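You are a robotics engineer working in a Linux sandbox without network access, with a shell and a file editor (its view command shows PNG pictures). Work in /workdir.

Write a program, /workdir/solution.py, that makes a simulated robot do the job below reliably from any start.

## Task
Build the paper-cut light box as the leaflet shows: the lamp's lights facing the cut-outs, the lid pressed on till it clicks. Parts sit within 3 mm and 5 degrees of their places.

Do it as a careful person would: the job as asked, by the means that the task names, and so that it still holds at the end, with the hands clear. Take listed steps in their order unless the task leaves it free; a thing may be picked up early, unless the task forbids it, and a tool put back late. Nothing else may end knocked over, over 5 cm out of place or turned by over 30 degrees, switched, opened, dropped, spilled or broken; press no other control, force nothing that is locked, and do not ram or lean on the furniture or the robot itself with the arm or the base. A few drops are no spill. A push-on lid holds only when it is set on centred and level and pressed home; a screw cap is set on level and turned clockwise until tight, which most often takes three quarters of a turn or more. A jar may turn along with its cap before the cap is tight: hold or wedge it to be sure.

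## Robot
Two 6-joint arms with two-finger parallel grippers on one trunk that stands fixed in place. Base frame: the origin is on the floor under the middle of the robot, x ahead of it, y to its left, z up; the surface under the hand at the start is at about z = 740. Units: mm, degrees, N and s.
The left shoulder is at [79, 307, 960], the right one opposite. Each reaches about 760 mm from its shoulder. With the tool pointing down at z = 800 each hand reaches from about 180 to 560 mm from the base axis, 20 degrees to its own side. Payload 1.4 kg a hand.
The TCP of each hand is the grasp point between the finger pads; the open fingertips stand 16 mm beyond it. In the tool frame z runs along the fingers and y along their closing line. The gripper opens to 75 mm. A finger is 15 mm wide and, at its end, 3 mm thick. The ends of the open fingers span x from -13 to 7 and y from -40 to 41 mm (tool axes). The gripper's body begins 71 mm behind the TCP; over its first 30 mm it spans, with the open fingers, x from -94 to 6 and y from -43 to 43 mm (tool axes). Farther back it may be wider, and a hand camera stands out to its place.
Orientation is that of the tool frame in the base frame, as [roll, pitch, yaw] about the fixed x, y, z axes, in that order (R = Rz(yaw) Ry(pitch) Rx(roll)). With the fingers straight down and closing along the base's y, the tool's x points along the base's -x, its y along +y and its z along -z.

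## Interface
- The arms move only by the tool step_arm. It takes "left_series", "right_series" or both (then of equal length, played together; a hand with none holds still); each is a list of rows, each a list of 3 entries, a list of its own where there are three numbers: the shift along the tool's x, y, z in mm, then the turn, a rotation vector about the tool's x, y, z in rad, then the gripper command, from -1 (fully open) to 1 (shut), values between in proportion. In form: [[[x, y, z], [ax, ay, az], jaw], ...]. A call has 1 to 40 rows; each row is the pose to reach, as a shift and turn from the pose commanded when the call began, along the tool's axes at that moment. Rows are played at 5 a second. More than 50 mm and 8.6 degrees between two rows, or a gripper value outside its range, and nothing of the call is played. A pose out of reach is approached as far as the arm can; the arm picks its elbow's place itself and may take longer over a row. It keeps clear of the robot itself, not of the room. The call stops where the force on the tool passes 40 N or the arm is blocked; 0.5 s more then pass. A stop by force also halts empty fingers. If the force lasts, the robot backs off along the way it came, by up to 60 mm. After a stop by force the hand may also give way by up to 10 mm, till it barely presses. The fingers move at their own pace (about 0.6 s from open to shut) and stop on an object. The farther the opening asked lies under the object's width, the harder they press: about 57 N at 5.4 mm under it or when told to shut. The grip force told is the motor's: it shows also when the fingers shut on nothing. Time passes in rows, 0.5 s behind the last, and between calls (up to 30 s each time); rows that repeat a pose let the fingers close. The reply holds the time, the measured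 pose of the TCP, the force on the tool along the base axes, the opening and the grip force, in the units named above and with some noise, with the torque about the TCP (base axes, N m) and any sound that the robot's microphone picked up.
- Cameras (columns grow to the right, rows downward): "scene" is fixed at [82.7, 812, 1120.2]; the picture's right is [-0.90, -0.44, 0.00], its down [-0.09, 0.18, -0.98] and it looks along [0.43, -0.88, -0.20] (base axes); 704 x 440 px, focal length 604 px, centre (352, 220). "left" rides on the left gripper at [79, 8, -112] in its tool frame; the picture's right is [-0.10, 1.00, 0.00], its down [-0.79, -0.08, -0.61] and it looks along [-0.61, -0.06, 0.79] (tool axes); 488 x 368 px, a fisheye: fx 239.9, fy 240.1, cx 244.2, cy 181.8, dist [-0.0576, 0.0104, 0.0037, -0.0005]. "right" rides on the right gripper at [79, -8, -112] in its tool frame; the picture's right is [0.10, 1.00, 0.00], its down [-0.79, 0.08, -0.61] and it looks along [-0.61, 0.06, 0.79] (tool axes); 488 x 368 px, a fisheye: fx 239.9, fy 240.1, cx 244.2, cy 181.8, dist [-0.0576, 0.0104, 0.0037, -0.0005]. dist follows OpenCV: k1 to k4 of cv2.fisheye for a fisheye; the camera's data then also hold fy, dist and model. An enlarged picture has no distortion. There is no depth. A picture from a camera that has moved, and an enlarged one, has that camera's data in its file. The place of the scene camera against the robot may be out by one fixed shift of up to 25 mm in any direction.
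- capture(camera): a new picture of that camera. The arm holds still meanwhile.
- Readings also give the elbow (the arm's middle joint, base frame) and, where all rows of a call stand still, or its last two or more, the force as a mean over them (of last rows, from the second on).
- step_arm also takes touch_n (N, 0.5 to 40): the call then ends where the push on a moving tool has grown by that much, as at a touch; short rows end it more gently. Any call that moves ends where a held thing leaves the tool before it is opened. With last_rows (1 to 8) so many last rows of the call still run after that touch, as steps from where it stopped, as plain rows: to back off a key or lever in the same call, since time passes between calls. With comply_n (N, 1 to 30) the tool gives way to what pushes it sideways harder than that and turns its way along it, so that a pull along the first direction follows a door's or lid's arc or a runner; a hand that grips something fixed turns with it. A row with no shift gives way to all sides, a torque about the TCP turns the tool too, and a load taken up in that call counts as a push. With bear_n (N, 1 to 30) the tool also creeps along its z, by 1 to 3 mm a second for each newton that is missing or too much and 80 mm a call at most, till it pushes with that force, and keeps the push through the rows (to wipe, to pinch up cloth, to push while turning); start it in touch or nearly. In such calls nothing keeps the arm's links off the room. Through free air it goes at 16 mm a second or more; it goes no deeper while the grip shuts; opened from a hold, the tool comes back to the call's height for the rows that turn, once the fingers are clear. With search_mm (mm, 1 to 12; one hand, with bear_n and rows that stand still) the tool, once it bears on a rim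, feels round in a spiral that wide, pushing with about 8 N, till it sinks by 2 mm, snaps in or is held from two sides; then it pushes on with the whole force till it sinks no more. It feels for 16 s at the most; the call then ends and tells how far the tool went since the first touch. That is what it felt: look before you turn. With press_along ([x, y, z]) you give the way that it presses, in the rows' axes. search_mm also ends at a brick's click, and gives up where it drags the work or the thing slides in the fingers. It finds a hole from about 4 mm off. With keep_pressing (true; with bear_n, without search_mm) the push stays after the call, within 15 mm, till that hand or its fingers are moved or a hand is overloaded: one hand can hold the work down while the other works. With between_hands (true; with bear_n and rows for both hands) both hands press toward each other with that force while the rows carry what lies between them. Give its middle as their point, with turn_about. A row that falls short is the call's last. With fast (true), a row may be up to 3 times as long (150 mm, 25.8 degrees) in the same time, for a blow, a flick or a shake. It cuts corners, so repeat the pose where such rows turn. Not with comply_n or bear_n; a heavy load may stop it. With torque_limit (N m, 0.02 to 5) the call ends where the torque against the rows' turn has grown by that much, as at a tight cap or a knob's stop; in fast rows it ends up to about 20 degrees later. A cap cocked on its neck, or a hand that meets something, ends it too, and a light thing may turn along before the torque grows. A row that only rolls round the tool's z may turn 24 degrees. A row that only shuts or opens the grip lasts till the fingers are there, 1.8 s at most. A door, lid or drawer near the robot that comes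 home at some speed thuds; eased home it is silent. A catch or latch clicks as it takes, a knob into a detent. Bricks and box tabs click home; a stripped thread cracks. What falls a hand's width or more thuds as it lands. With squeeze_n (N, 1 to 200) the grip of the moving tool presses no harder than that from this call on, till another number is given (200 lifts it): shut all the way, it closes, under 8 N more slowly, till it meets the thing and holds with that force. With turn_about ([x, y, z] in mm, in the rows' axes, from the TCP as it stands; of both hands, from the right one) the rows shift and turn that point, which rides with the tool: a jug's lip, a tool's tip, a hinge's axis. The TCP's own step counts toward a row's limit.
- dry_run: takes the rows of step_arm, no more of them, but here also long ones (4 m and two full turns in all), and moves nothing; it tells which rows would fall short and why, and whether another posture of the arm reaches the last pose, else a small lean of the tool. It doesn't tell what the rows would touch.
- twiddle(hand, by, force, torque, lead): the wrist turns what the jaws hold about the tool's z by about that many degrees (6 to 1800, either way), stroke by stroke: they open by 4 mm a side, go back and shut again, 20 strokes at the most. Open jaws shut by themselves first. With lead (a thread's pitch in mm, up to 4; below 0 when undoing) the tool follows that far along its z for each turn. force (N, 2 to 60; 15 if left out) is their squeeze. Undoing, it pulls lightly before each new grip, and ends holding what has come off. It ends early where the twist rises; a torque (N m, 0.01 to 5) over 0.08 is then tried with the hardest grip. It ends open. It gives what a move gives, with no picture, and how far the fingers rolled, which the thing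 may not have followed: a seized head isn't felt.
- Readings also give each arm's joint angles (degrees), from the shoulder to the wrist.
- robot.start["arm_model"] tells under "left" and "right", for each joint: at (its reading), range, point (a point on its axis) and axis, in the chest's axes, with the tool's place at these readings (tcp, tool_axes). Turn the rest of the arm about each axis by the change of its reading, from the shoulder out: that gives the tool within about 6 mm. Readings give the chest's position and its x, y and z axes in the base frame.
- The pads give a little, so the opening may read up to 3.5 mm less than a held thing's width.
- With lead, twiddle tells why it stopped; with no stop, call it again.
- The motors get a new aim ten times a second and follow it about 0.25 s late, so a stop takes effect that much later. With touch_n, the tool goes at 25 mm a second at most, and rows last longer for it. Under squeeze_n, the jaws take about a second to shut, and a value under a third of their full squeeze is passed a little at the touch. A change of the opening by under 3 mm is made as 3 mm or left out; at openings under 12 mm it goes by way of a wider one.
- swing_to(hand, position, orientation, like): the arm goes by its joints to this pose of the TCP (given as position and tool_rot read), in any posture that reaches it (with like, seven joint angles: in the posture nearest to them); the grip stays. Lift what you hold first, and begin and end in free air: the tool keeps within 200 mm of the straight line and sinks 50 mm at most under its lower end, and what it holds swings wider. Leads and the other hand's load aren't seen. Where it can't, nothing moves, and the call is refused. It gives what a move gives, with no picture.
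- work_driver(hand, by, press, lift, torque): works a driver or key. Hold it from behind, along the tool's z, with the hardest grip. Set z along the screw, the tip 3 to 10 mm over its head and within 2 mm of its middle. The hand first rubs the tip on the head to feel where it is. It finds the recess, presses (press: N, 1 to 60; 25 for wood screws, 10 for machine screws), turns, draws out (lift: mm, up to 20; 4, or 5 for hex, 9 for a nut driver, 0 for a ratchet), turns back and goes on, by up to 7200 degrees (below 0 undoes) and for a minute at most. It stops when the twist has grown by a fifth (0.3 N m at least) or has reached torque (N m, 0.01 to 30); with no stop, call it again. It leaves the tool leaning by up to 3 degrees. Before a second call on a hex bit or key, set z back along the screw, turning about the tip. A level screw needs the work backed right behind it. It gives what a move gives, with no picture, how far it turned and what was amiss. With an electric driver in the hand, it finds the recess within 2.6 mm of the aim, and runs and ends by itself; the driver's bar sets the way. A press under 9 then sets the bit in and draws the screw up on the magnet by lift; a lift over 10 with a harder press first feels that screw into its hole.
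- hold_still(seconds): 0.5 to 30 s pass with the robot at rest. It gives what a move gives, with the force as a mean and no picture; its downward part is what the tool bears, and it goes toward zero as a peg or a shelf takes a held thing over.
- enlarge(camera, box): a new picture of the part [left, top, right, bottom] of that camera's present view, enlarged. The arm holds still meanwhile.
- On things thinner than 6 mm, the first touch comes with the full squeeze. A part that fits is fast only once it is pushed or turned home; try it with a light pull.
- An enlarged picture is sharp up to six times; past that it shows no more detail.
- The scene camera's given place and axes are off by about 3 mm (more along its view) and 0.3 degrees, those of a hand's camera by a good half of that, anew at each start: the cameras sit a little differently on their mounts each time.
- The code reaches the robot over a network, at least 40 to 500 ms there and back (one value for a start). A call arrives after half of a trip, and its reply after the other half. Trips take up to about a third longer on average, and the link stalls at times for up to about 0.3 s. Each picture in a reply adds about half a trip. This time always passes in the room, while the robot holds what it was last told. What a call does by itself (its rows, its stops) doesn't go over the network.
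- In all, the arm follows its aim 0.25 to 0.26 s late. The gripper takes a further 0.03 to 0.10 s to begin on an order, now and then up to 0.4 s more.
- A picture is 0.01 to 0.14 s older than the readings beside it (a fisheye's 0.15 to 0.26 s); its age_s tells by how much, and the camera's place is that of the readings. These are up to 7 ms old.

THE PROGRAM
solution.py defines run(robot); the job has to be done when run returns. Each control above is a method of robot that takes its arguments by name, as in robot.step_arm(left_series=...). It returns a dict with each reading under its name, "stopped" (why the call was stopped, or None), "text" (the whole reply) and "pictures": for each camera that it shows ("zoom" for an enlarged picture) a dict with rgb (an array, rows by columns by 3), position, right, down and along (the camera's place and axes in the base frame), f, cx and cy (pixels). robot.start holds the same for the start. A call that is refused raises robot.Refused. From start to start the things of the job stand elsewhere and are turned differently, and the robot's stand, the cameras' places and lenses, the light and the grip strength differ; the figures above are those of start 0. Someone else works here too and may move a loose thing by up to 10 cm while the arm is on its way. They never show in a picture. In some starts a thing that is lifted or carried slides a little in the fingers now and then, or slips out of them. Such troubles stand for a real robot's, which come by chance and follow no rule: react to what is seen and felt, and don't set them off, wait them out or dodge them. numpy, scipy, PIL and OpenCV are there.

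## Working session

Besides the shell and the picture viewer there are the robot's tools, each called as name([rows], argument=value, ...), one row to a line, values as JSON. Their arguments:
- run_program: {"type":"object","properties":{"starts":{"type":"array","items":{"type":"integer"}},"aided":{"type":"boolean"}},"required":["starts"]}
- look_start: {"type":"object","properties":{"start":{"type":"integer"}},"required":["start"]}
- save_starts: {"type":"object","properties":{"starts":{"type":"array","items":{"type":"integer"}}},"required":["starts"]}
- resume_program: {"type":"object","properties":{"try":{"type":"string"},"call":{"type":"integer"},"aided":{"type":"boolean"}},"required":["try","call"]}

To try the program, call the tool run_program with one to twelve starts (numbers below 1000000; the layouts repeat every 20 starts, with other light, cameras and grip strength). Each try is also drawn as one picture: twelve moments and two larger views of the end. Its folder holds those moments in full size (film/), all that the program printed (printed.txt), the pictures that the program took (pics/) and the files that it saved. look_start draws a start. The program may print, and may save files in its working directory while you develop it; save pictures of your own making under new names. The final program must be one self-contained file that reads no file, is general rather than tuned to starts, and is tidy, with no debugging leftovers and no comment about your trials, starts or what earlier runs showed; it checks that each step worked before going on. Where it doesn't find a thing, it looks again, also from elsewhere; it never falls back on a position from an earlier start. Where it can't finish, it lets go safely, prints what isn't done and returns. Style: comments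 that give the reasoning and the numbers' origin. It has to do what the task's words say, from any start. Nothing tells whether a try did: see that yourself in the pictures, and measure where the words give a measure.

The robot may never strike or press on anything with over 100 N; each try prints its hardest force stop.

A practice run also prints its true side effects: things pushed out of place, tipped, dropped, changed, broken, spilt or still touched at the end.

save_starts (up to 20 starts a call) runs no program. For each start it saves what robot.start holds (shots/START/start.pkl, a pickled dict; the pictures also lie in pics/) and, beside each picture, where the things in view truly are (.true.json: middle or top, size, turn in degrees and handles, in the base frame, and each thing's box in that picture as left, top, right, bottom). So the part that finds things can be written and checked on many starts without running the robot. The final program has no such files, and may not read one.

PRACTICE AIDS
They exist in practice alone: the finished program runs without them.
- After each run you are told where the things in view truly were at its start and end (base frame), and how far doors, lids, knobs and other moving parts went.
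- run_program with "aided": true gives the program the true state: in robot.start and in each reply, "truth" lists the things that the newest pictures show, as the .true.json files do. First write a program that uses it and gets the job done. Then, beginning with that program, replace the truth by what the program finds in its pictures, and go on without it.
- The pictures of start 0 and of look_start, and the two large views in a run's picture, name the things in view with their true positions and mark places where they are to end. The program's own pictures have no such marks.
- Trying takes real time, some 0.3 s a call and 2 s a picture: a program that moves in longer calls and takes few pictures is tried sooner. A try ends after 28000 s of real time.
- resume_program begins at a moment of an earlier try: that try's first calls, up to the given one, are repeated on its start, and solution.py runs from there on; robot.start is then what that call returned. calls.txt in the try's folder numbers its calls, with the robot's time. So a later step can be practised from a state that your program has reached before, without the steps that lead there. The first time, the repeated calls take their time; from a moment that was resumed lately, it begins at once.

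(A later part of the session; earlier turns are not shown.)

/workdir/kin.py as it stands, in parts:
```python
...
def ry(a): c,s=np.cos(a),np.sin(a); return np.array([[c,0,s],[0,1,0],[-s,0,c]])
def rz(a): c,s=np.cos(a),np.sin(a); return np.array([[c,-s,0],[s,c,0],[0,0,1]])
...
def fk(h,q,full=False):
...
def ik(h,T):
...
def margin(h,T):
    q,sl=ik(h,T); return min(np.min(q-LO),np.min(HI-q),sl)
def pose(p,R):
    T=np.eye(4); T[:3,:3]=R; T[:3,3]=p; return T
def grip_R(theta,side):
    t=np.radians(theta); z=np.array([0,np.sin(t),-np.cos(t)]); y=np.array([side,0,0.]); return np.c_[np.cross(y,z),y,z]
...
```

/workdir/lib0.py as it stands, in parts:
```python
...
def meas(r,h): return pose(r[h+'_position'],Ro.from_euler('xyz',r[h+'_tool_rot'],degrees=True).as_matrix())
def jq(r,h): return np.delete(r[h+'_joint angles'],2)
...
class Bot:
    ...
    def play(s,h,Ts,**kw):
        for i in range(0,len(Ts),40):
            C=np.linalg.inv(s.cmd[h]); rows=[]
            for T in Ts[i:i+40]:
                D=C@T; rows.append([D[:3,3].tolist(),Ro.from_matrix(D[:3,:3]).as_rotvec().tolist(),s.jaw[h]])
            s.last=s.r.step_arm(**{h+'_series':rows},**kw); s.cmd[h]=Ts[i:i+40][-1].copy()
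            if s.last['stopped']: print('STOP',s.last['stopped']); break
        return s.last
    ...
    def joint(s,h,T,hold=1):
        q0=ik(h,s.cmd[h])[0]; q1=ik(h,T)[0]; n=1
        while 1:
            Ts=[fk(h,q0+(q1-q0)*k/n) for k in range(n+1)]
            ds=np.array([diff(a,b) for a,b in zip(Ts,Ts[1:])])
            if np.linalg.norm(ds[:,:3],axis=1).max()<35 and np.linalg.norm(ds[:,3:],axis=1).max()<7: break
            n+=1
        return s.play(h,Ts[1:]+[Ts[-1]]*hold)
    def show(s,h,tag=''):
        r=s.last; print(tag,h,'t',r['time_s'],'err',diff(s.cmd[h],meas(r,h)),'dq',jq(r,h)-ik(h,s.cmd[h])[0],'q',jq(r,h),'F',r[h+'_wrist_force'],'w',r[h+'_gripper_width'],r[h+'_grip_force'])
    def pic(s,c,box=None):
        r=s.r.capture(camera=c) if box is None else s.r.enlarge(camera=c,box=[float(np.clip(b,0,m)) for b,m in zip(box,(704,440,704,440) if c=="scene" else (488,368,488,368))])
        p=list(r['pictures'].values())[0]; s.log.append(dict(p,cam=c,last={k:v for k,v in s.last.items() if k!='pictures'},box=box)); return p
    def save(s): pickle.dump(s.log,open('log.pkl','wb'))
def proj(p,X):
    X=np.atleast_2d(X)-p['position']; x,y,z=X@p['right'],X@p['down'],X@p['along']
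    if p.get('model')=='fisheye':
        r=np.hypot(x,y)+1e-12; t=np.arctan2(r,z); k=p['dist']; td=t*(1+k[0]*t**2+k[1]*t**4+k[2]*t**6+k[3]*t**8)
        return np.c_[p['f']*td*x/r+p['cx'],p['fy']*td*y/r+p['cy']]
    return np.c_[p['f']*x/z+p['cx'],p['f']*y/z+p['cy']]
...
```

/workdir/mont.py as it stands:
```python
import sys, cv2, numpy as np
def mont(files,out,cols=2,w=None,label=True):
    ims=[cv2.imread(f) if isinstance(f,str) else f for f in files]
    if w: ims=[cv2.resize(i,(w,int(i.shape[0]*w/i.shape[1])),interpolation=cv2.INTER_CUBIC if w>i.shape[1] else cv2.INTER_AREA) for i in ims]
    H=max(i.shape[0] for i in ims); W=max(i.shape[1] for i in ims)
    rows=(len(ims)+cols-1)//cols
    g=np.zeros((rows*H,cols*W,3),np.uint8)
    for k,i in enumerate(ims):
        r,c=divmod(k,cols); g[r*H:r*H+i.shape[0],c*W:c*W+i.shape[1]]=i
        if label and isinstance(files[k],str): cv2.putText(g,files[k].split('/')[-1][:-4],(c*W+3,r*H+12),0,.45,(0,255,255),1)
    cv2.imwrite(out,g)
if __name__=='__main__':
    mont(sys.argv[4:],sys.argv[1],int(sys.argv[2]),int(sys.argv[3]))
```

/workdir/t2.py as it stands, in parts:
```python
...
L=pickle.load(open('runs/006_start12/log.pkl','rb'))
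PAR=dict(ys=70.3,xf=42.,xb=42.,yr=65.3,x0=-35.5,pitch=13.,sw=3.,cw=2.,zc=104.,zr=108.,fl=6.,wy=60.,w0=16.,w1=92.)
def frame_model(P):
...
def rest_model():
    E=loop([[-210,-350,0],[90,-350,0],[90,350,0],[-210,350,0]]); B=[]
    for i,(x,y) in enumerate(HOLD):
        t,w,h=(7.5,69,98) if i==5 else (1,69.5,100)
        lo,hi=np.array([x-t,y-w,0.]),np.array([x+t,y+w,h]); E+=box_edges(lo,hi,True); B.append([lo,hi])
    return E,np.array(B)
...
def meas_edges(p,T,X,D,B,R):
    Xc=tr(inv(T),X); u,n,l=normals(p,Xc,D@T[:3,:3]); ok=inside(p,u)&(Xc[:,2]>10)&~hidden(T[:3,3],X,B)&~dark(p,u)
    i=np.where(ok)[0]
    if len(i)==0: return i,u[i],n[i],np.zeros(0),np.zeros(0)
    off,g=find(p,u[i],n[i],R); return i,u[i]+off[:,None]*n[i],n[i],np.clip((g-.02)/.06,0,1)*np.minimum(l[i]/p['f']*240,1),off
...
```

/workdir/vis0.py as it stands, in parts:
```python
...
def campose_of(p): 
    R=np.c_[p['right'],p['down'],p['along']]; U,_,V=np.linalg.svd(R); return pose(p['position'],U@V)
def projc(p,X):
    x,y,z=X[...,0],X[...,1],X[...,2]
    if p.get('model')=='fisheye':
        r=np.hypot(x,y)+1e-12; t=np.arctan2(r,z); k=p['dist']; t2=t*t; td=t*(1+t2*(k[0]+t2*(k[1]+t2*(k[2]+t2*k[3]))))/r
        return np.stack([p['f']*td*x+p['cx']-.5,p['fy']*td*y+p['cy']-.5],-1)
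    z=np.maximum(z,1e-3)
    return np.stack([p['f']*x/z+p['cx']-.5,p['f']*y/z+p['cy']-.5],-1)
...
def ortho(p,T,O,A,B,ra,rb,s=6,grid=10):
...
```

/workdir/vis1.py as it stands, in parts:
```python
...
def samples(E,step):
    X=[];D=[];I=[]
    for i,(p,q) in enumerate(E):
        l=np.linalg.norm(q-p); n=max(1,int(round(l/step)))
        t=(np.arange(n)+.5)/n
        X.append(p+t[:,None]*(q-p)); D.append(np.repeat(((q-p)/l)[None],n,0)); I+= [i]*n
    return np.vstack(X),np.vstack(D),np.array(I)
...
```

View /workdir/pics/m1.png

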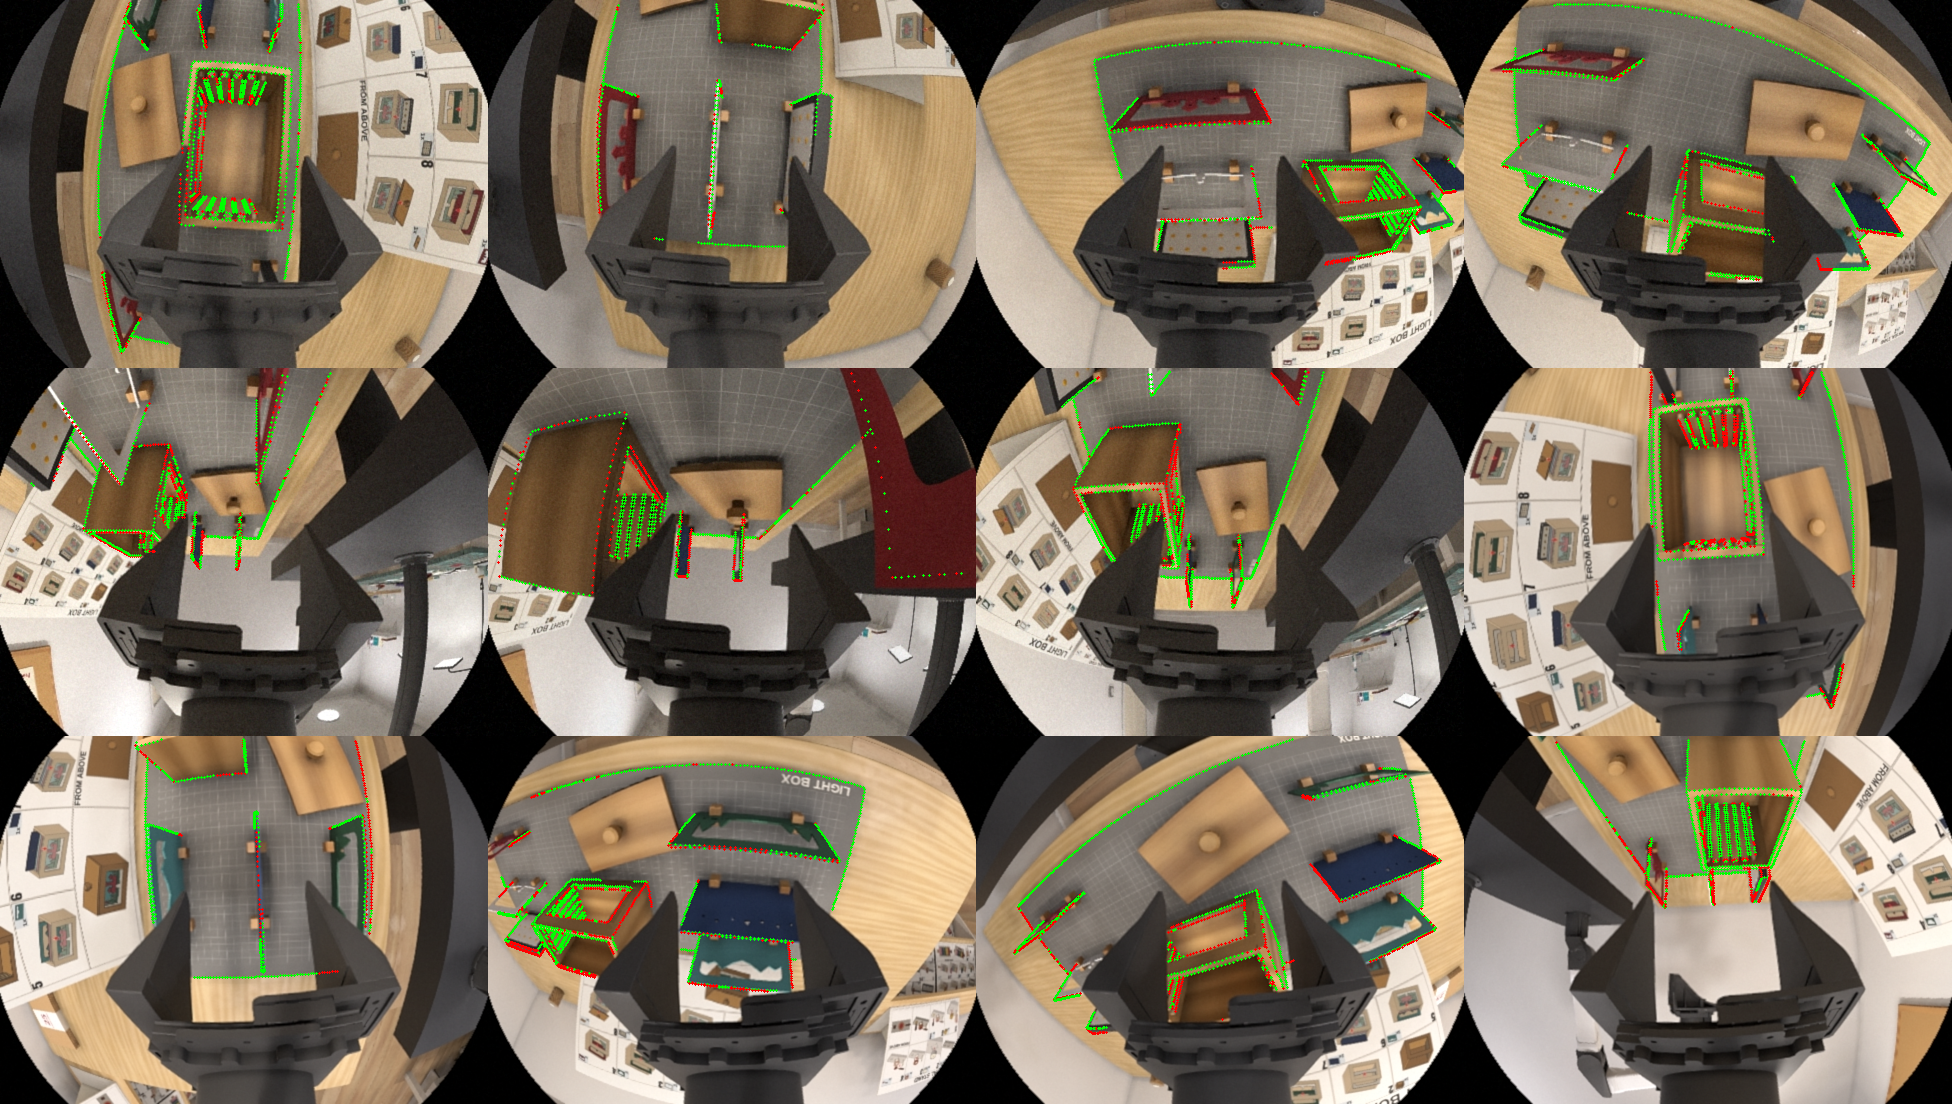

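```bash
cd /workdir; cat > t3.py <<'E'
from t2 import *
poses=pickle.load(open('poses6.pkl','rb'))
G=[g for g in poses if g[0] in (0,7,12,21,26,31,34,41,45)]
Ts=[poses[g] for g in G]; P=dict(PAR); keys=list(P)
def pts(P,I,t):
    E,B=frame_model(P); A=np.array(E); return A[I,0]+t[:,None]*(A[I,1]-A[I,0])
for R in (5,4,3,2,2,1.5):
    E,B=frame_model(P); B=np.vstack([B,rest_model()[1]]); X,D,I=samples(E,2.5); A=np.array(E); t=np.linalg.norm(X-A[I,0],axis=1)/np.linalg.norm(A[I,1]-A[I,0],axis=1)
    M=[(j,L[k],*meas_edges(L[k],Ts[j],X,D,B,R*(L[k]['f']/240)**.6)) for j,g in enumerate(G) for k in g]
    def f(v):
        XX=pts({k:P[k]+v[n] for n,k in enumerate(keys)},I,t); o=[]
        for j,p,i,m,n,w,off in M:
            if len(i): o.append(((projc(p,tr(inv(Ts[j]@ex(v[len(keys)+6*j:][:6]*[1,1,1,.005,.005,.005])),XX[i]))-m)*n).sum(1)*np.sqrt(w)*(240/p['f'])**.4)
        return np.concatenate(o+[v*.01])
    r=least_squares(f,np.zeros(len(keys)+6*len(G)),loss='cauchy',f_scale=R*.2,max_nfev=8); v=r.x
    P={k:P[k]+v[n] for n,k in enumerate(keys)}; Ts=[T@ex(v[len(keys)+6*j:][:6]*[1,1,1,.005,.005,.005]) for j,T in enumerate(Ts)]
    print(R,{k:round(float(x),2) for k,x in P.items()},np.median(np.abs(r.fun)))
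T=poses[(7,8,9,10,11)]; U=poses[(26,27,28,29,30)]; V=poses[(4,5,6)]
a=ortho(L[8],T,[-151,-225,0],[0,1,0],[0,0,1],(-76,76),(-6,106),5)
b=ortho(L[27],U,[-151,225,0],[0,1,0],[0,0,1],(-76,76),(-6,106),5)
c=ortho(L[29],U,[39,225,0],[0,1,0],[0,0,1],(-76,76),(-6,106),5)
d=ortho(L[10],T,[47.5,-225,0],[0,1,0],[0,0,1],(-76,76),(-6,106),5)
e=ortho(L[5],V,[0,-225,18],[0,1,0],[1,0,0],(-76,76),(-60,0),5); e2=ortho(L[6],V,[0,-225,18],[0,1,0],[1,0,0],(-76,76),(28,80),5)
g=ortho(L[9],T,[-41,-225,0],[0,1,0],[0,0,1],(-76,76),(-6,106),5)
mont([a,b,c,d,np.vstack([e,e2]),g],'pics/m1.png',2)
E
time python3 t3.py
```

```text
5 {'ys': 69.92, 'xf': 42.12, 'xb': 41.84, 'yr': 64.84, 'x0': -35.0, 'pitch': 12.95, 'sw': 2.35, 'cw': 2.06, 'zc': 102.37, 'zr': 107.58, 'fl': -21.9, 'wy': 59.3, 'w0': 17.65, 'w1': 94.4} 0.23595809454452055
4 {'ys': 69.91, 'xf': 42.06, 'xb': 41.86, 'yr': 64.81, 'x0': -34.96, 'pitch': 12.96, 'sw': 2.41, 'cw': 2.03, 'zc': 94.95, 'zr': 107.57, 'fl': -22.51, 'wy': 59.3, 'w0': 18.06, 'w1': 94.61} 0.21092174431802474
3 {'ys': 69.91, 'xf': 42.03, 'xb': 41.86, 'yr': 64.84, 'x0': -34.96, 'pitch': 12.98, 'sw': 2.47, 'cw': 2.03, 'zc': 98.91, 'zr': 107.53, 'fl': -18.45, 'wy': 59.35, 'w0': 18.1, 'w1': 94.67} 0.19078311003347423
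2 {'ys': 69.92, 'xf': 42.04, 'xb': 41.87, 'yr': 64.81, 'x0': -34.96, 'pitch': 12.98, 'sw': 2.51, 'cw': 2.03, 'zc': 103.77, 'zr': 107.5, 'fl': -13.76, 'wy': 59.37, 'w0': 18.12, 'w1': 94.71} 0.17294547275151595
2 {'ys': 69.91, 'xf': 42.04, 'xb': 41.87, 'yr': 64.78, 'x0': -34.96, 'pitch': 12.97, 'sw': 2.51, 'cw': 2.02, 'zc': 106.59, 'zr': 107.52, 'fl': -15.08, 'wy': 59.38, 'w0': 18.13, 'w1': 94.71} 0.17293390573207887
1.5 {'ys': 69.91, 'xf': 42.04, 'xb': 41.88, 'yr': 64.78, 'x0': -34.93, 'pitch': 12.97, 'sw': 2.55, 'cw': 2.01, 'zc': 106.41, 'zr': 107.51, 'fl': -15.05, 'wy': 59.39, 'w0': 18.14, 'w1': 94.74} 0.16354841222580813
real	0m19.345s
user	0m27.707s
sys	0m0.371s
```

View /workdir/pics/m1.png

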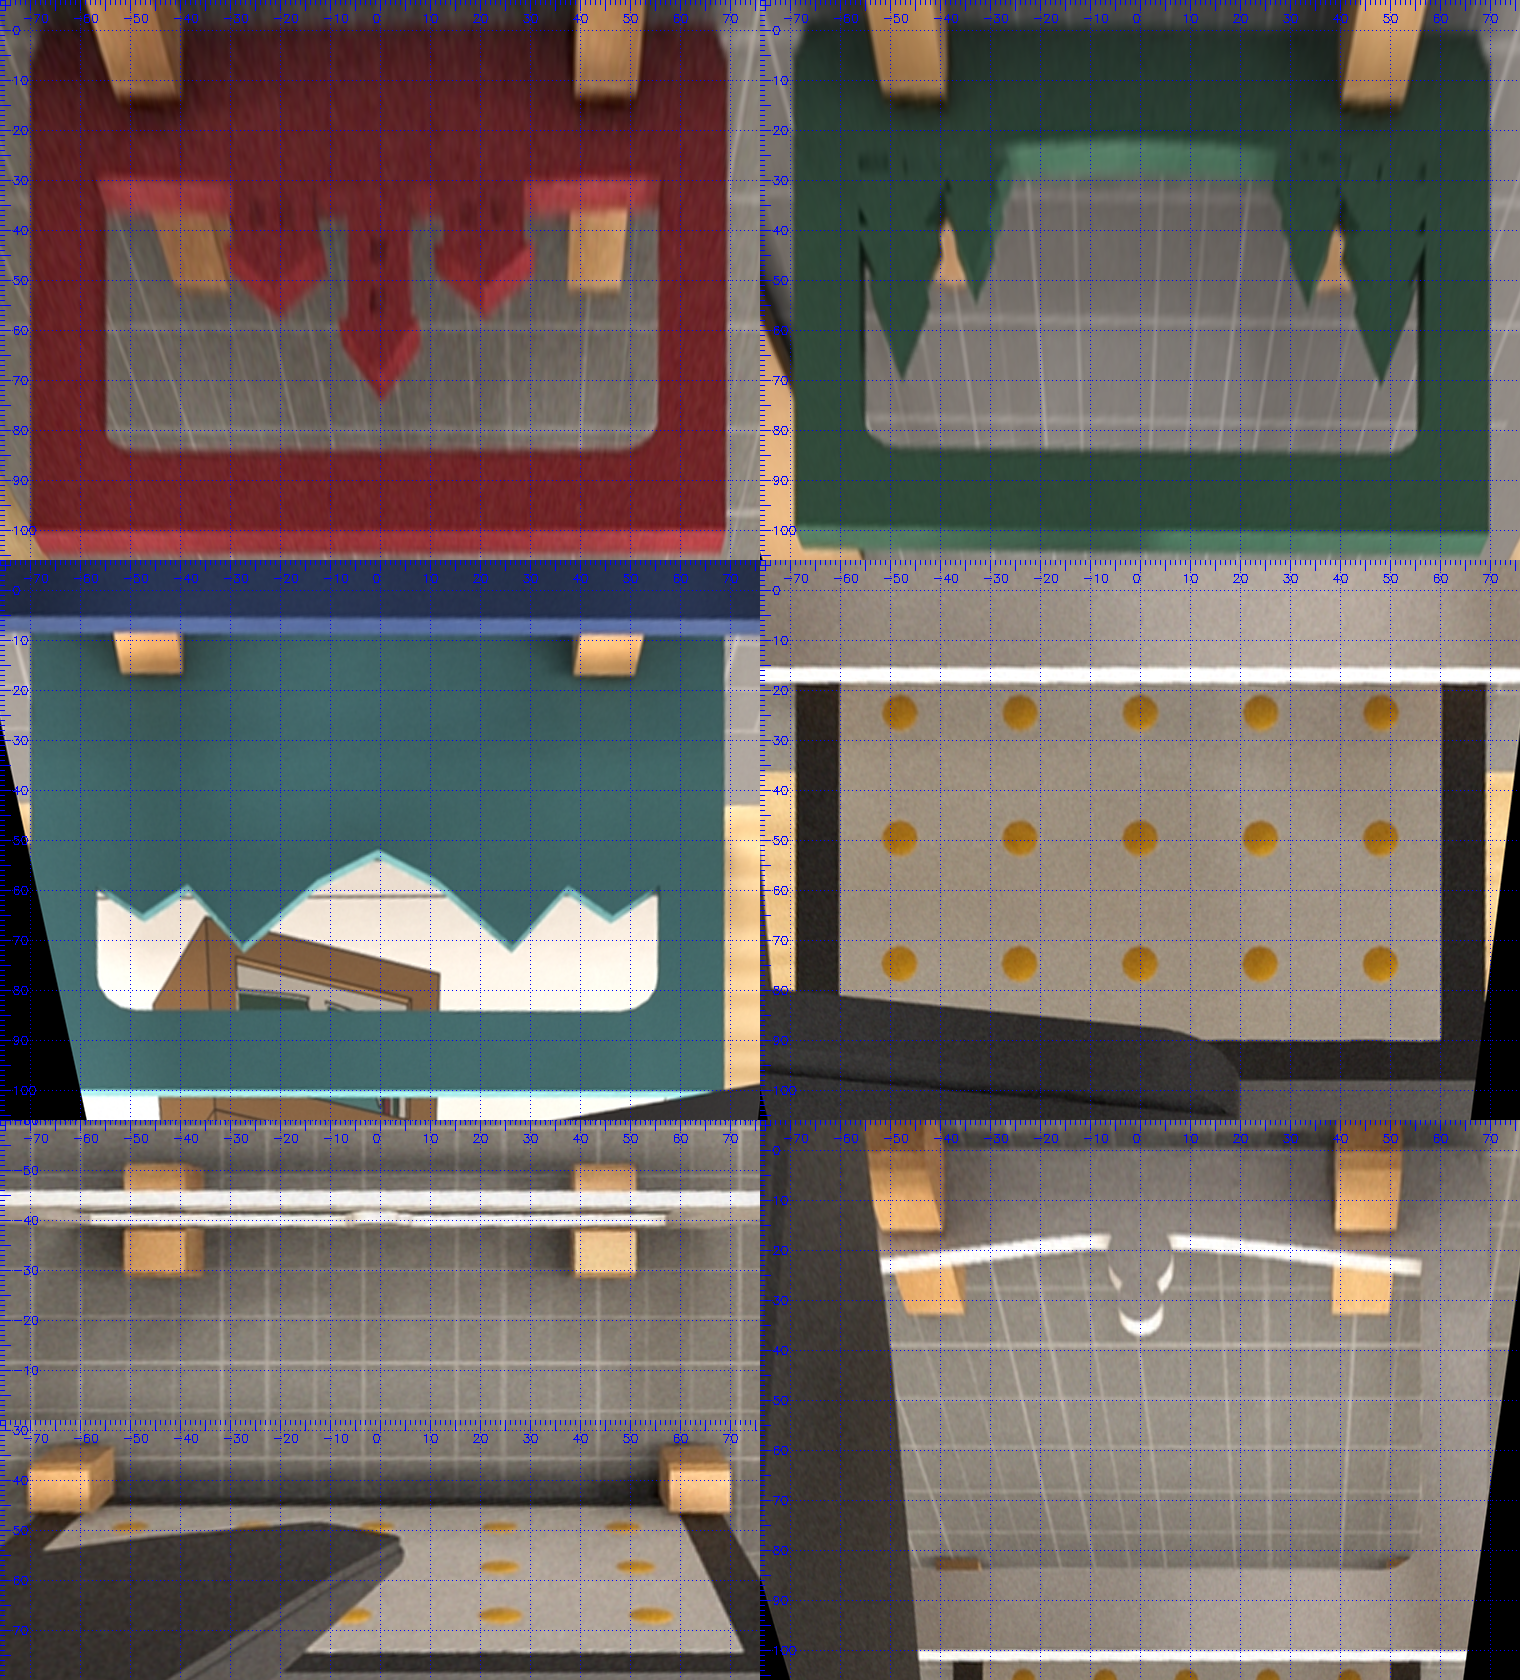

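```bash
cd /workdir; cat > t4.py <<'E'
from t2 import *
poses=pickle.load(open('poses6.pkl','rb'))
c=np.array([296-430,29+25,0.]); R=rz(np.radians(-76))
out=[]
for g,k in (((18,19),19),((15,16,17),16)):
    T=poses[g]; d=c-T[:3,3]; d[2]=0; d/=np.linalg.norm(d); a=np.cross(d,[0,0,1])
    out.append(ortho(L[k],T,c+[0,0,0],a,[0,0,-1],(-30,30),(-50,5),12))
T=poses[(18,19)]
out.append(ortho(L[19],T,c+R@[78,0,0],R[:,1],[0,0,-1],(-60,60),(-25,8),6))
T=poses[(31,32,33)]
out.append(ortho(L[33],T,c+[0,0,12],R[:,0],R[:,1],(-90,90),(-60,60),4))
out.append(ortho(L[33],T,c+[0,0,38],R[:,0],R[:,1],(-30,30),(-25,25),12))
L3=cv2.imread('runs/003_start1/pics/007_zoom.png'); out.append(cv2.resize(L3[40:300,80:540],None,fx=1.55,fy=1.55,interpolation=cv2.INTER_CUBIC))
mont(out,'pics/m1.png',2)
E
python3 t4.py
```

```text
(no output)
```

View /workdir/pics/m1.png

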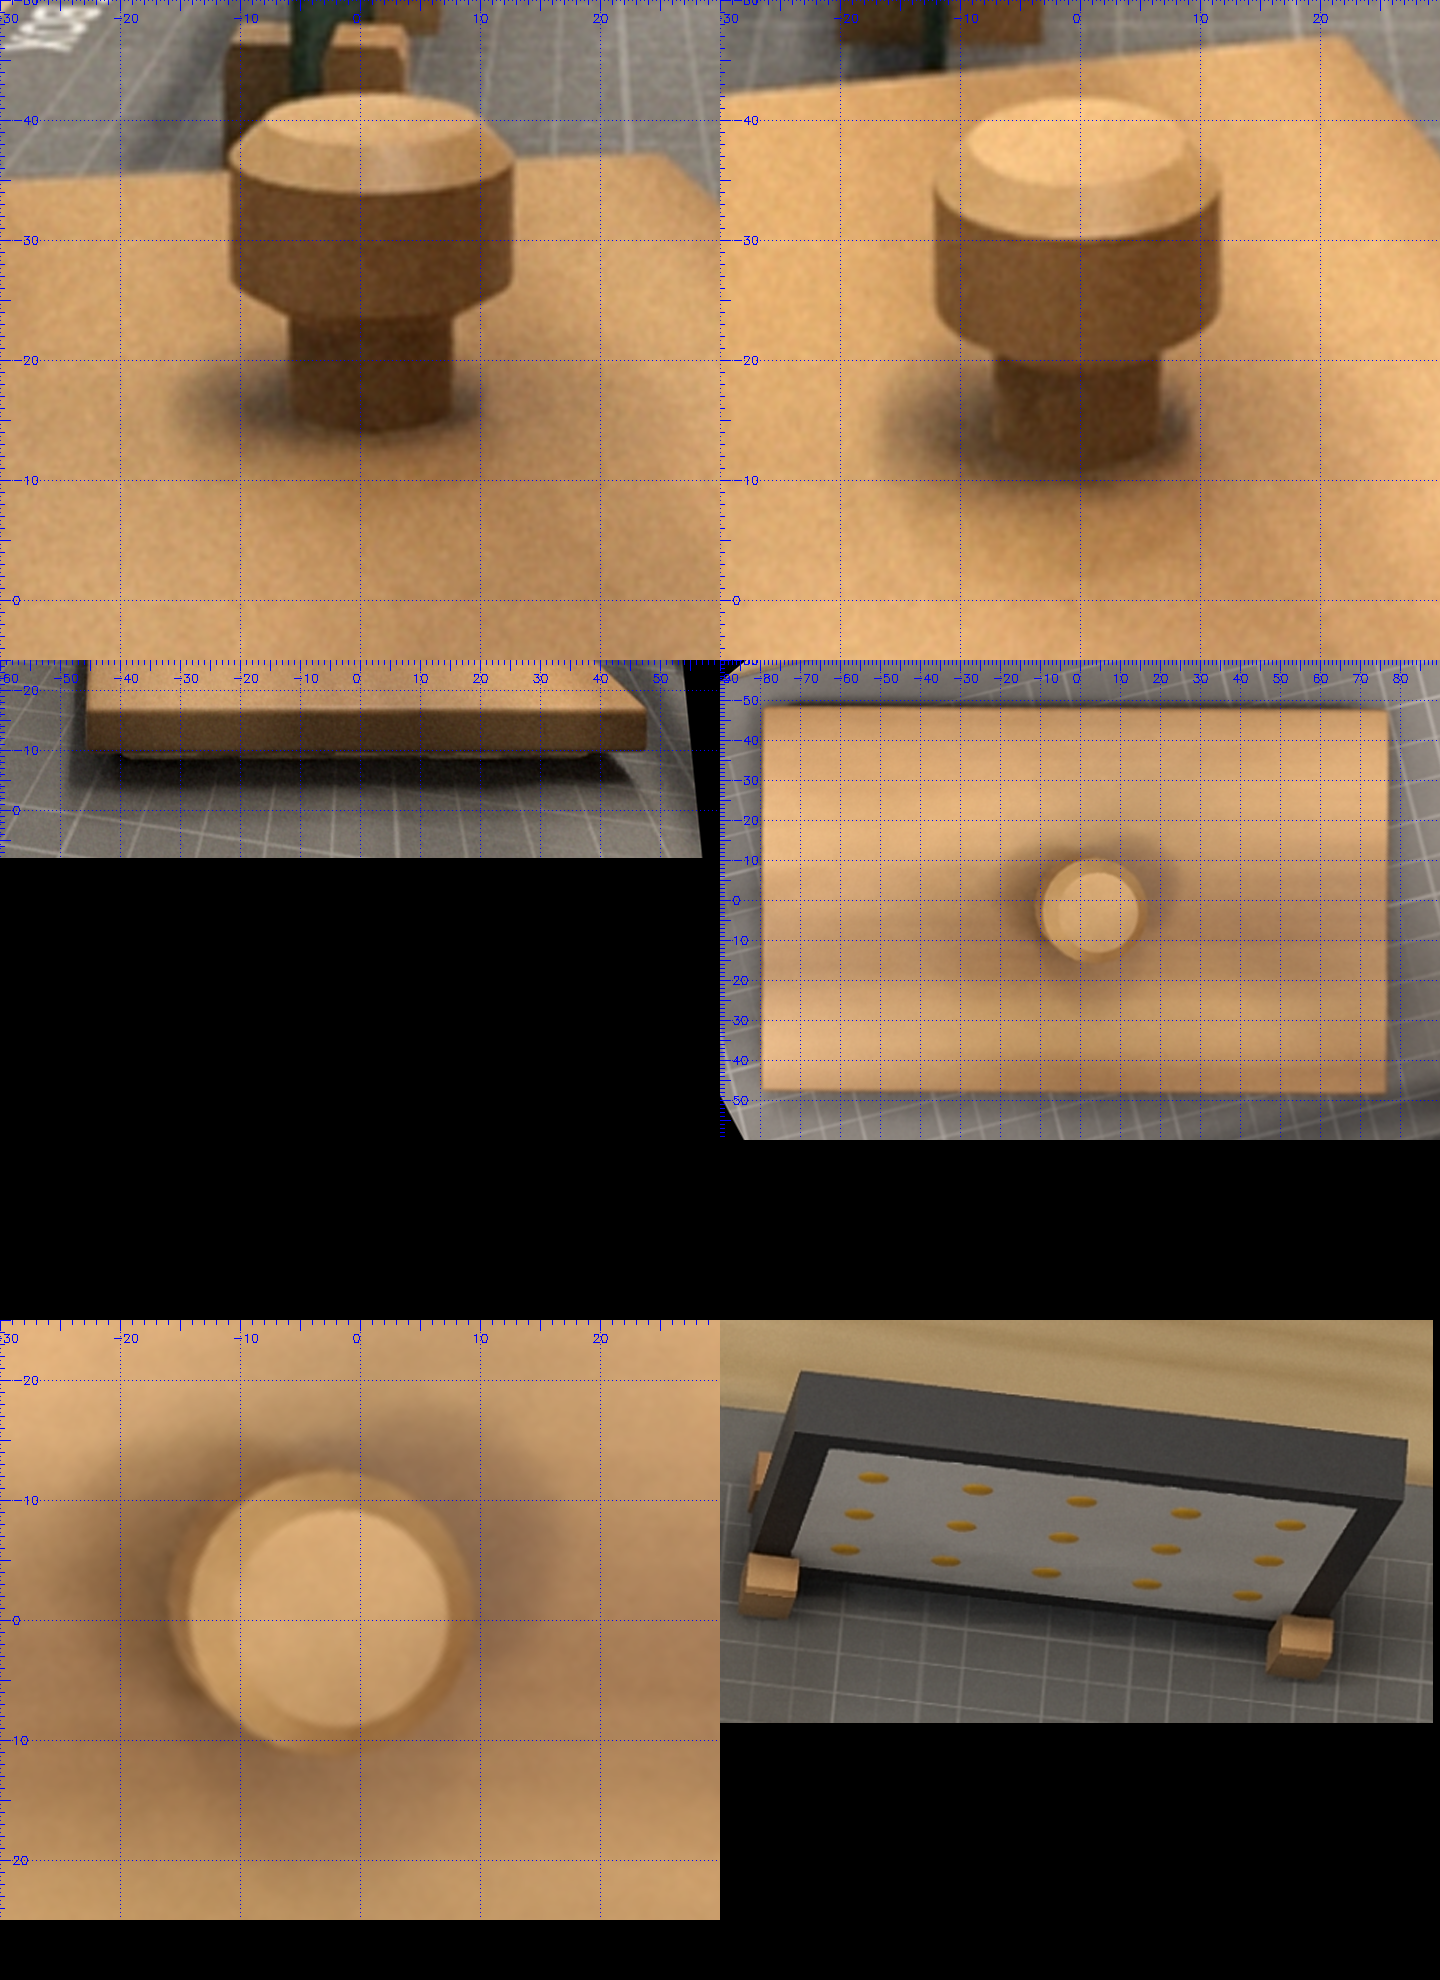

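```bash
cd /workdir; cat > solution.py <<'E'
import sys,time; sys.path.insert(0,'/workdir')
from lib0 import *
def run(robot):
    b=Bot(robot); t0=time.time()
    park={'left':fk('left',[-20,0,95,80,90,0]),'right':fk('right',[-20,0,95,80,90,0])}
    h='left'; s=robot.start['pictures']['scene']
    # finger profile
    b.joint('right',park['right'])
    for jaw,yaw in ((1,0),(-1,0),(1,80),(-.2,80)):
        b.jaw[h]=jaw; R=rz(np.radians(yaw+15))@ry(np.radians(-20))@np.diag([-1,1,-1.]) if yaw==0 else rz(np.radians(-75))@ry(np.radians(20))@np.diag([-1,1,-1.])
        T=pose([330,250,950],R); print(margin(h,T)); b.joint(h,T,hold=4); b.show(h)
        u=proj(s,T[:3,3]+R@[-30,0,-50])[0]; b.pic('scene',[u[0]-160,u[1]-100,u[0]+160,u[1]+100]); b.pic(h)
    b.joint(h,park[h]); b.save()
    h='right'; b.joint(h,pose([430,-60,990],grip_R(35,1))); q0=ik(h,b.cmd[h])[0]; st=[]
    for k in list(np.arange(1,3.5,.06))+list(np.arange(1.5,-1.5,-.06)):
        b.play(h,[fk(h,q0+k)]); q=ik(h,meas(b.last,h))[0]; st.append(np.r_[k,q-q0,jq(b.last,h)-q0])
    np.save('stair.npy',st); print('real',time.time()-t0)
E
```

```text
(no output)
```

run_program(starts=[12], aided=true)

```text
start 12: the program ran to its end; ended at 96 s after 107 calls; force stops 0; side effects: none; picture: runs/007_start12/film.png
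truly, at the start (base frame, mm): snowman cut-out middle [390.0, -250.0, 798.0], turned -90.0 degrees; fir tree cut-out middle [280.0, 200.0, 798.0], turned -90.0 degrees; village cut-out middle [280.0, -250.0, 798.0], turned -90.0 degrees; mountain cut-out middle [470.0, 200.0, 798.0], turned -90.0 degrees; night sky cut-out middle [375.0, 200.0, 798.0], turned -90.0 degrees; battery lamp panel middle [485.0, -250.0, 797.0], turned -90.0 degrees; light box lid middle [296.0, 29.0, 767.0], turned -76.0 degrees; light box frame middle [430.0, -25.0, 806.0], turned -90.0 degrees; light box board middle [370.0, -25.0, 753.0], turned -90.0 degrees; light box leaflet middle [637.0, 80.0, 873.0], turned -89.0 degrees
truly, at the end (base frame, mm): snowman cut-out middle [390.0, -250.0, 798.0], turned -90.0 degrees; fir tree cut-out middle [280.0, 200.0, 798.0], turned -90.0 degrees; village cut-out middle [280.0, -250.0, 798.0], turned -90.0 degrees; mountain cut-out middle [470.0, 200.0, 798.0], turned -90.0 degrees; night sky cut-out middle [375.0, 200.0, 798.0], turned -90.0 degrees; battery lamp panel middle [485.0, -250.0, 797.0], turned -90.0 degrees; light box lid middle [296.0, 29.0, 767.0], turned -76.0 degrees; light box frame middle [430.0, -25.0, 806.0], turned -90.0 degrees; light box board middle [370.0, -25.0, 753.0], turned -90.0 degrees; light box leaflet middle [637.0, 80.0, 873.0], turned -89.0 degrees
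36.62724506338196
 left t 4.6 err [ 0.2  -2.2  -0.5  -0.6   0.77  0.17] dq [ 0.04  0.79 -0.75  0.63 -0.62  0.45] q [ 12.   -6.3 117.   52.   98.3  26. ] F [4.7, -1.0, 2.2] w 0.0 39.0
36.62724506338196
 left t 7.3 err [ 0.3  -2.9  -0.6  -0.72  0.84  0.13] dq [ 0.14  0.89 -0.75  0.63 -0.72  0.45] q [ 12.1  -6.2 117.   52.   98.2  26. ] F [-1.3, -0.8, 0.1] w 75.1 0.0
9.449623459935054
 left t 11.9 err [-2.8  -0.1  -0.5  -0.94 -0.36  1.07] dq [-0.32 -0.96  0.85 -0.55 -0.83  0.6 ] q [ 25.8  16.4  98.4  78.  104.1 -46.5] F [-5.2, 3.4, -1.8] w 0.0 40.1
9.449623459935054
 left t 14.2 err [-2.8   0.1  -0.5  -0.84 -0.33  0.97] dq [-0.22 -0.86  0.85 -0.55 -0.73  0.6 ] q [ 25.9  16.5  98.4  78.  104.2 -46.5] F [-4.4, 3.7, -1.4] w 45.6 0.1
real 56.573678493499756
```

```bash
cd /workdir; cat > t5.py <<'E'
from vis1 import *
from mont import mont
from lib0 import meas
L=pickle.load(open('runs/007_start12/log.pkl','rb')); out=[]
for k,ax,ra in ((0,0,(-110,100)),(4,1,(-70,70)),(6,1,(-70,70))):
    T=meas(L[k]['last'],'left'); C=campose_of(L[k])
    out.append(ortho(L[k],C,T[:3,3],T[:3,ax],T[:3,2],ra,(-190 if ax==0 else -120,30),4))
mont([np.hstack([out[0],np.vstack([out[1][160:],out[2][160:]])])],'pics/m1.png',1)
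s=np.load('runs/007_start12/stair.npy'); 
im=np.full((700,1400,3),255,np.uint8)
for j in range(6):
    r,c=divmod(j,3); P=np.c_[c*460+(s[:,0]+1.6)*85,r*350+330-(s[:,1+j]+1.2)*75].astype(np.int32)
    for a in P: cv2.circle(im,tuple(a),2,(255,0,0),-1)
    cv2.polylines(im,[P],False,(0,0,0)); cv2.putText(im,'J%d'%(j+1),(c*460+10,r*350+30),0,1,(0,0,255))
cv2.imwrite('pics/m2.png',im)
E
python3 t5.py; python3 -c "
from mont import mont; import cv2
a=cv2.imread('/workdir/pics/m1.png'); b=cv2.imread('/workdir/pics/m2.png'); import numpy as np; cv2.imwrite('/workdir/pics/m1.png',np.vstack([a,b]))"
```

```text
(no output)
```

View /workdir/pics/m1.png

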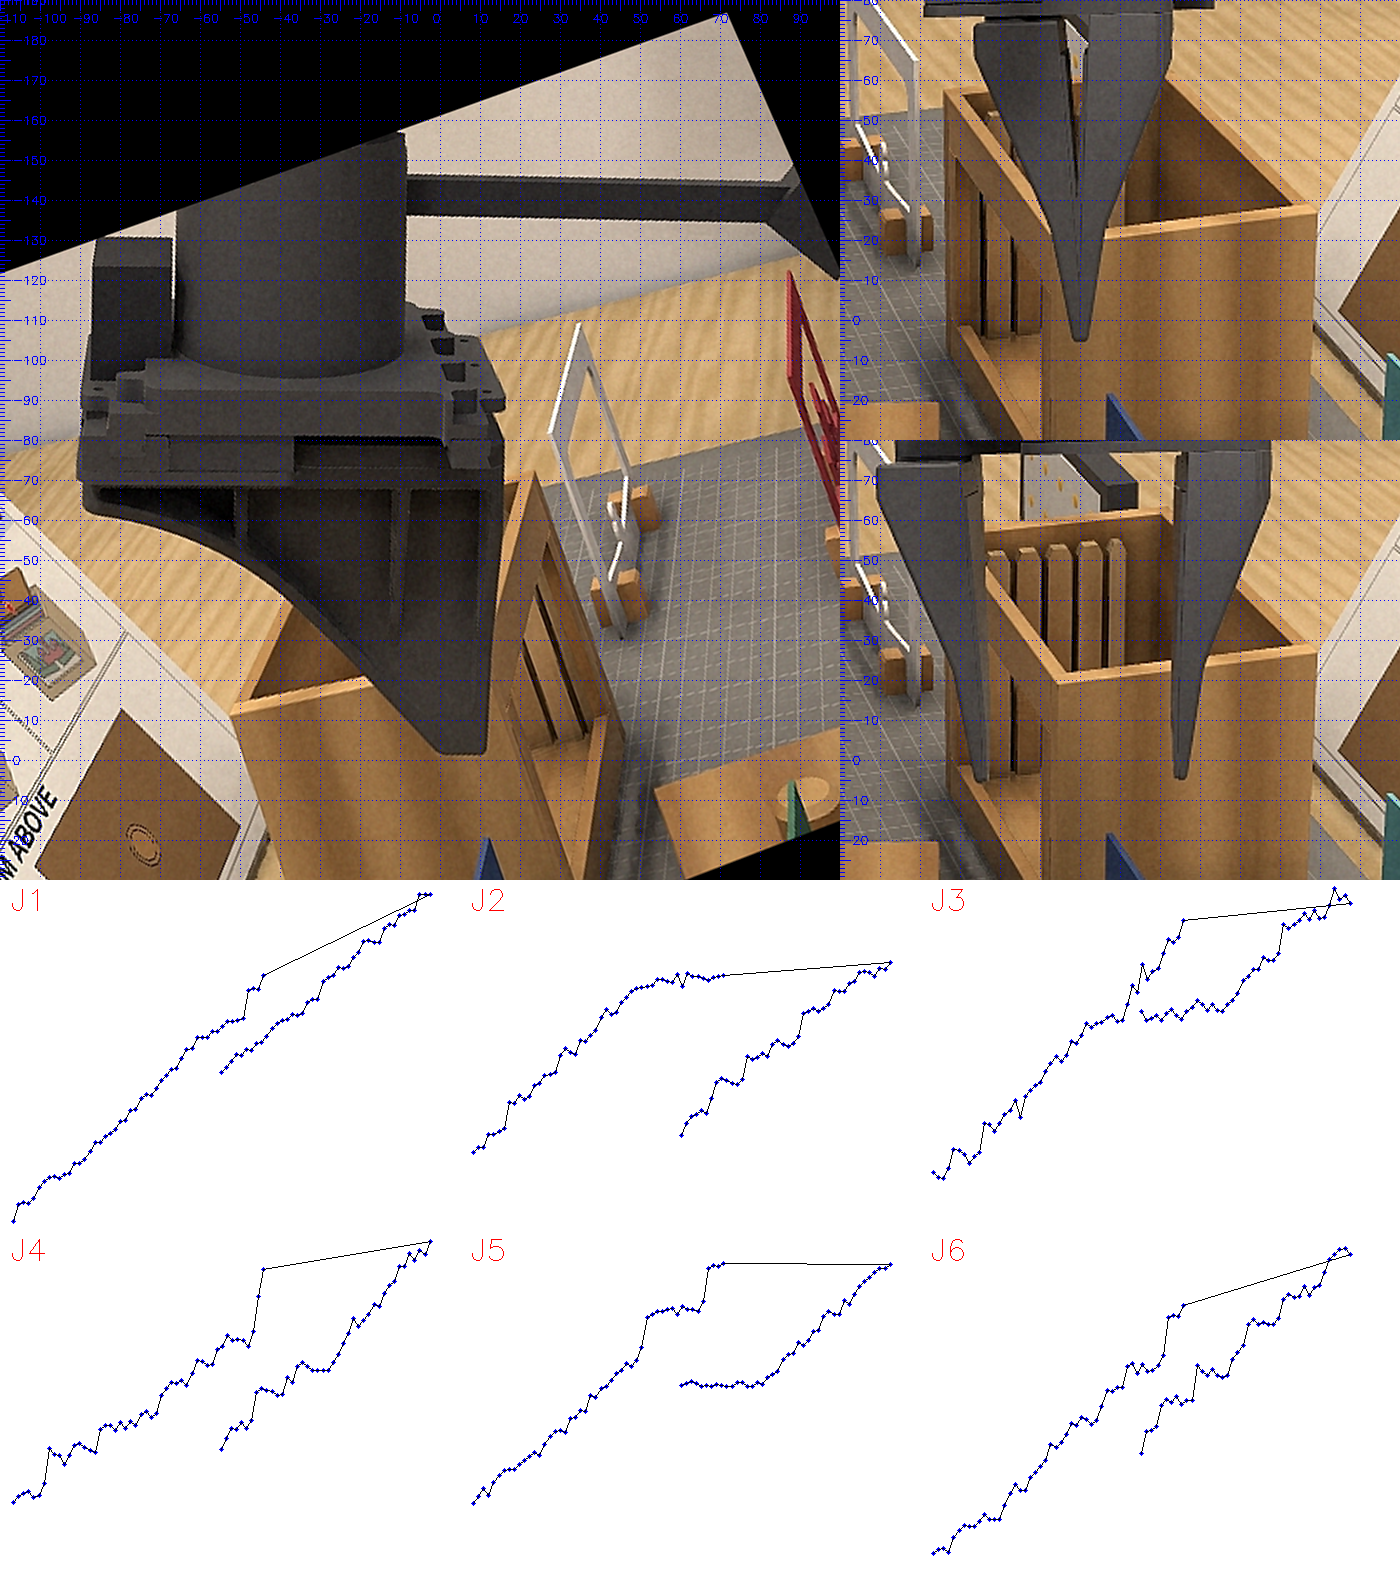

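```bash
cd /workdir; cat > t6.py <<'E'
from t2 import *
from lib0 import meas,jq
poses=pickle.load(open('poses6.pkl','rb')); F=pose([430,-25,748],np.eye(3))
for g,T in poses.items():
    p=L[g[0]]; h=p['cam']; tool=meas(p['last'],h); s=1 if h=='left' else -1
    if g[0]<2 or g[0]==21: mount=inv(tool)@campose_of(p)
    read=campose_of(p)@inv(mount); q=ik(h,read)[0]; qt=ik(h,F@T@inv(mount))[0]
    print(h,g[0],q.round(0),'dq',qt-q, 'read-vs-joint',q-jq(p['last'],h))
E
python3 t6.py
```

```text
right 0 [ 19.  25.  96.  44.  58. 113.] dq [-0.6   0.57 -1.52  2.69 -0.19 -0.2 ] read-vs-joint [-0.04 -0.05  0.03 -0.05  0.03 -0.01]
right 4 [-10.  22. 103.  59.  65.  80.] dq [ 0.13  0.52 -1.32  1.78 -0.49  0.68] read-vs-joint [-0.03 -0.01  0.11 -0.11  0.03 -0.03]
right 7 [ 16.   3. 118.  58.  90.  22.] dq [-1.02  0.37 -0.65  1.6  -0.7  -0.33] read-vs-joint [-0.15 -0.03  0.04 -0.1  -0.01 -0.09]
right 12 [ 36.  20. 100.  59.  89.  24.] dq [-1.01  0.15 -0.5   1.62 -0.15 -0.35] read-vs-joint [-0.08 -0.05  0.15 -0.16  0.08 -0.01]
right 15 [  7.  -6. 131.  49.  51. -81.] dq [-1.48  1.44 -1.09  1.84 -0.73 -1.39] read-vs-joint [ 0.04  0.05 -0.03 -0.12 -0.05  0.02]
right 18 [ 29.  10. 139.   4.  52. -52.] dq [-1.27  1.26 -2.09  3.14 -0.64 -0.99] read-vs-joint [ 0.05  0.05 -0.   -0.2   0.    0.1 ]
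right 20 [ 30.  10. 102.  59.  72. -57.] dq [-1.53  0.67 -0.7   1.58 -0.78 -0.91] read-vs-joint [ 0.01 -0.05  0.14 -0.11  0.04  0.06]
left 21 [ 21.  24.  98.  43.  59. 114.] dq [-0.27 -0.52  0.64 -0.64  0.6   0.8 ] read-vs-joint [-0.02  0.06 -0.01  0.08 -0.02 -0.08]
left 23 [ -2.  16. 111.  54.  64.  89.] dq [ 0.11 -0.86  0.94 -1.44  0.62  1.78] read-vs-joint [-0.    0.02 -0.05  0.03  0.07 -0.03]
left 26 [ 19.   3. 117.  56.  86.  26.] dq [-0.08 -0.66  0.69 -0.87  0.21  1.54] read-vs-joint [ 0.26 -0.03 -0.13  0.12  0.08  0.26]
left 31 [41. 35. 76. 75. 85. 19.] dq [ 0.29 -0.95  1.83 -1.97  0.58  1.85] read-vs-joint [ 0.19  0.13 -0.32  0.16  0.08  0.18]
left 34 [ 27.  19.  89.  53.  56. -57.] dq [ 0.13 -0.61  0.69  0.09  0.31  0.72] read-vs-joint [ 0.17 -0.42  0.45 -0.28  0.12  0.14]
right 41 [17. 26. 92. 54. 58. 99.] dq [-0.6   0.35 -1.02  2.07 -0.46  0.25] read-vs-joint [ -0.37   1.61  -2.41   0.9   -0.03 -11.62]
right 42 [ 19.  27.  94.  55.  59. 100.] dq [-0.68  0.39 -0.92  1.81 -0.63  0.24] read-vs-joint [ -0.37   1.54  -2.19   0.82   0.04 -11.56]
right 43 [ 18.  27.  93.  55.  59. 100.] dq [-0.35  0.4  -0.74  1.82 -0.71  0.35] read-vs-joint [ -0.39   1.62  -2.36   0.8   -0.   -11.6 ]
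right 44 [16. 27. 92. 53. 58. 99.] dq [-0.32  0.41 -0.79  1.93 -0.53  0.31] read-vs-joint [ -0.34   1.54  -2.42   0.91  -0.06 -11.47]
right 45 [15. 25. 90. 52. 56. 97.] dq [-0.1   0.52 -1.45  2.6  -0.1   0.16] read-vs-joint [ -0.32   1.57  -2.51   0.92  -0.07 -11.49]
right 46 [13. 24. 89. 51. 54. 96.] dq [-0.1   0.49 -1.42  2.63 -0.14  0.1 ] read-vs-joint [ -0.25   1.58  -2.61   1.06  -0.09 -11.52]
right 47 [14. 24. 89. 51. 54. 96.] dq [-0.52  0.41 -1.39  2.53 -0.26 -0.02] read-vs-joint [ -0.31   1.6   -2.67   1.13  -0.02 -11.5 ]
right 48 [16. 24. 91. 52. 56. 98.] dq [-0.42  0.25 -1.4   2.52 -0.08  0.13] read-vs-joint [ -0.28   1.62  -2.42   0.97  -0.05 -11.48]
```

```bash
cd /workdir; python3 - <<'E'
from vis1 import *
def ray(s,u):
    p=pickle.load(open(f'shots/{s}/start.pkl','rb'))['pictures']['scene']
    d=p['along']+p['right']*(u[0]-p['cx'])/p['f']+p['down']*(u[1]-p['cy'])/p['f']; return p['position'],d/np.linalg.norm(d)
def tri(*a):
    A=np.zeros((3,3));b=np.zeros(3)
    for s,u in a:
        o,d=ray(s,u); M=np.eye(3)-np.outer(d,d); A+=M; b+=M@o
    return np.linalg.solve(A,b)
k=704/528
print('plate front left',tri((1,(118,283)),(2,((1282-1056)*k,268*k)),(3,(343*k,(563-330)*k)),(11,((768-528)*k,251*k))))
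print('plate back left',tri((1,(95,402)),(3,(489*k,(574-330)*k)),(11,((909-528)*k,281*k))))
for z in (740,):
    for u in ((313,124),(487,117),(638,250)):
        o,d=ray(1,u); print(o+d*(z-o[2])/d[2])
for u in ((301,9),):
    o,d=ray(1,u); print(o+d*(1005-o[2])/d[2])
E
```

```text
plate front left [163.39 430.94 871.18]
plate back left [-76.32 417.98 872.99]
[614.28  88.34 740.  ]
[ 686.65 -333.17  740.  ]
[ 398.62 -705.34  740.  ]
[ 755.88  117.14 1005.  ]
```

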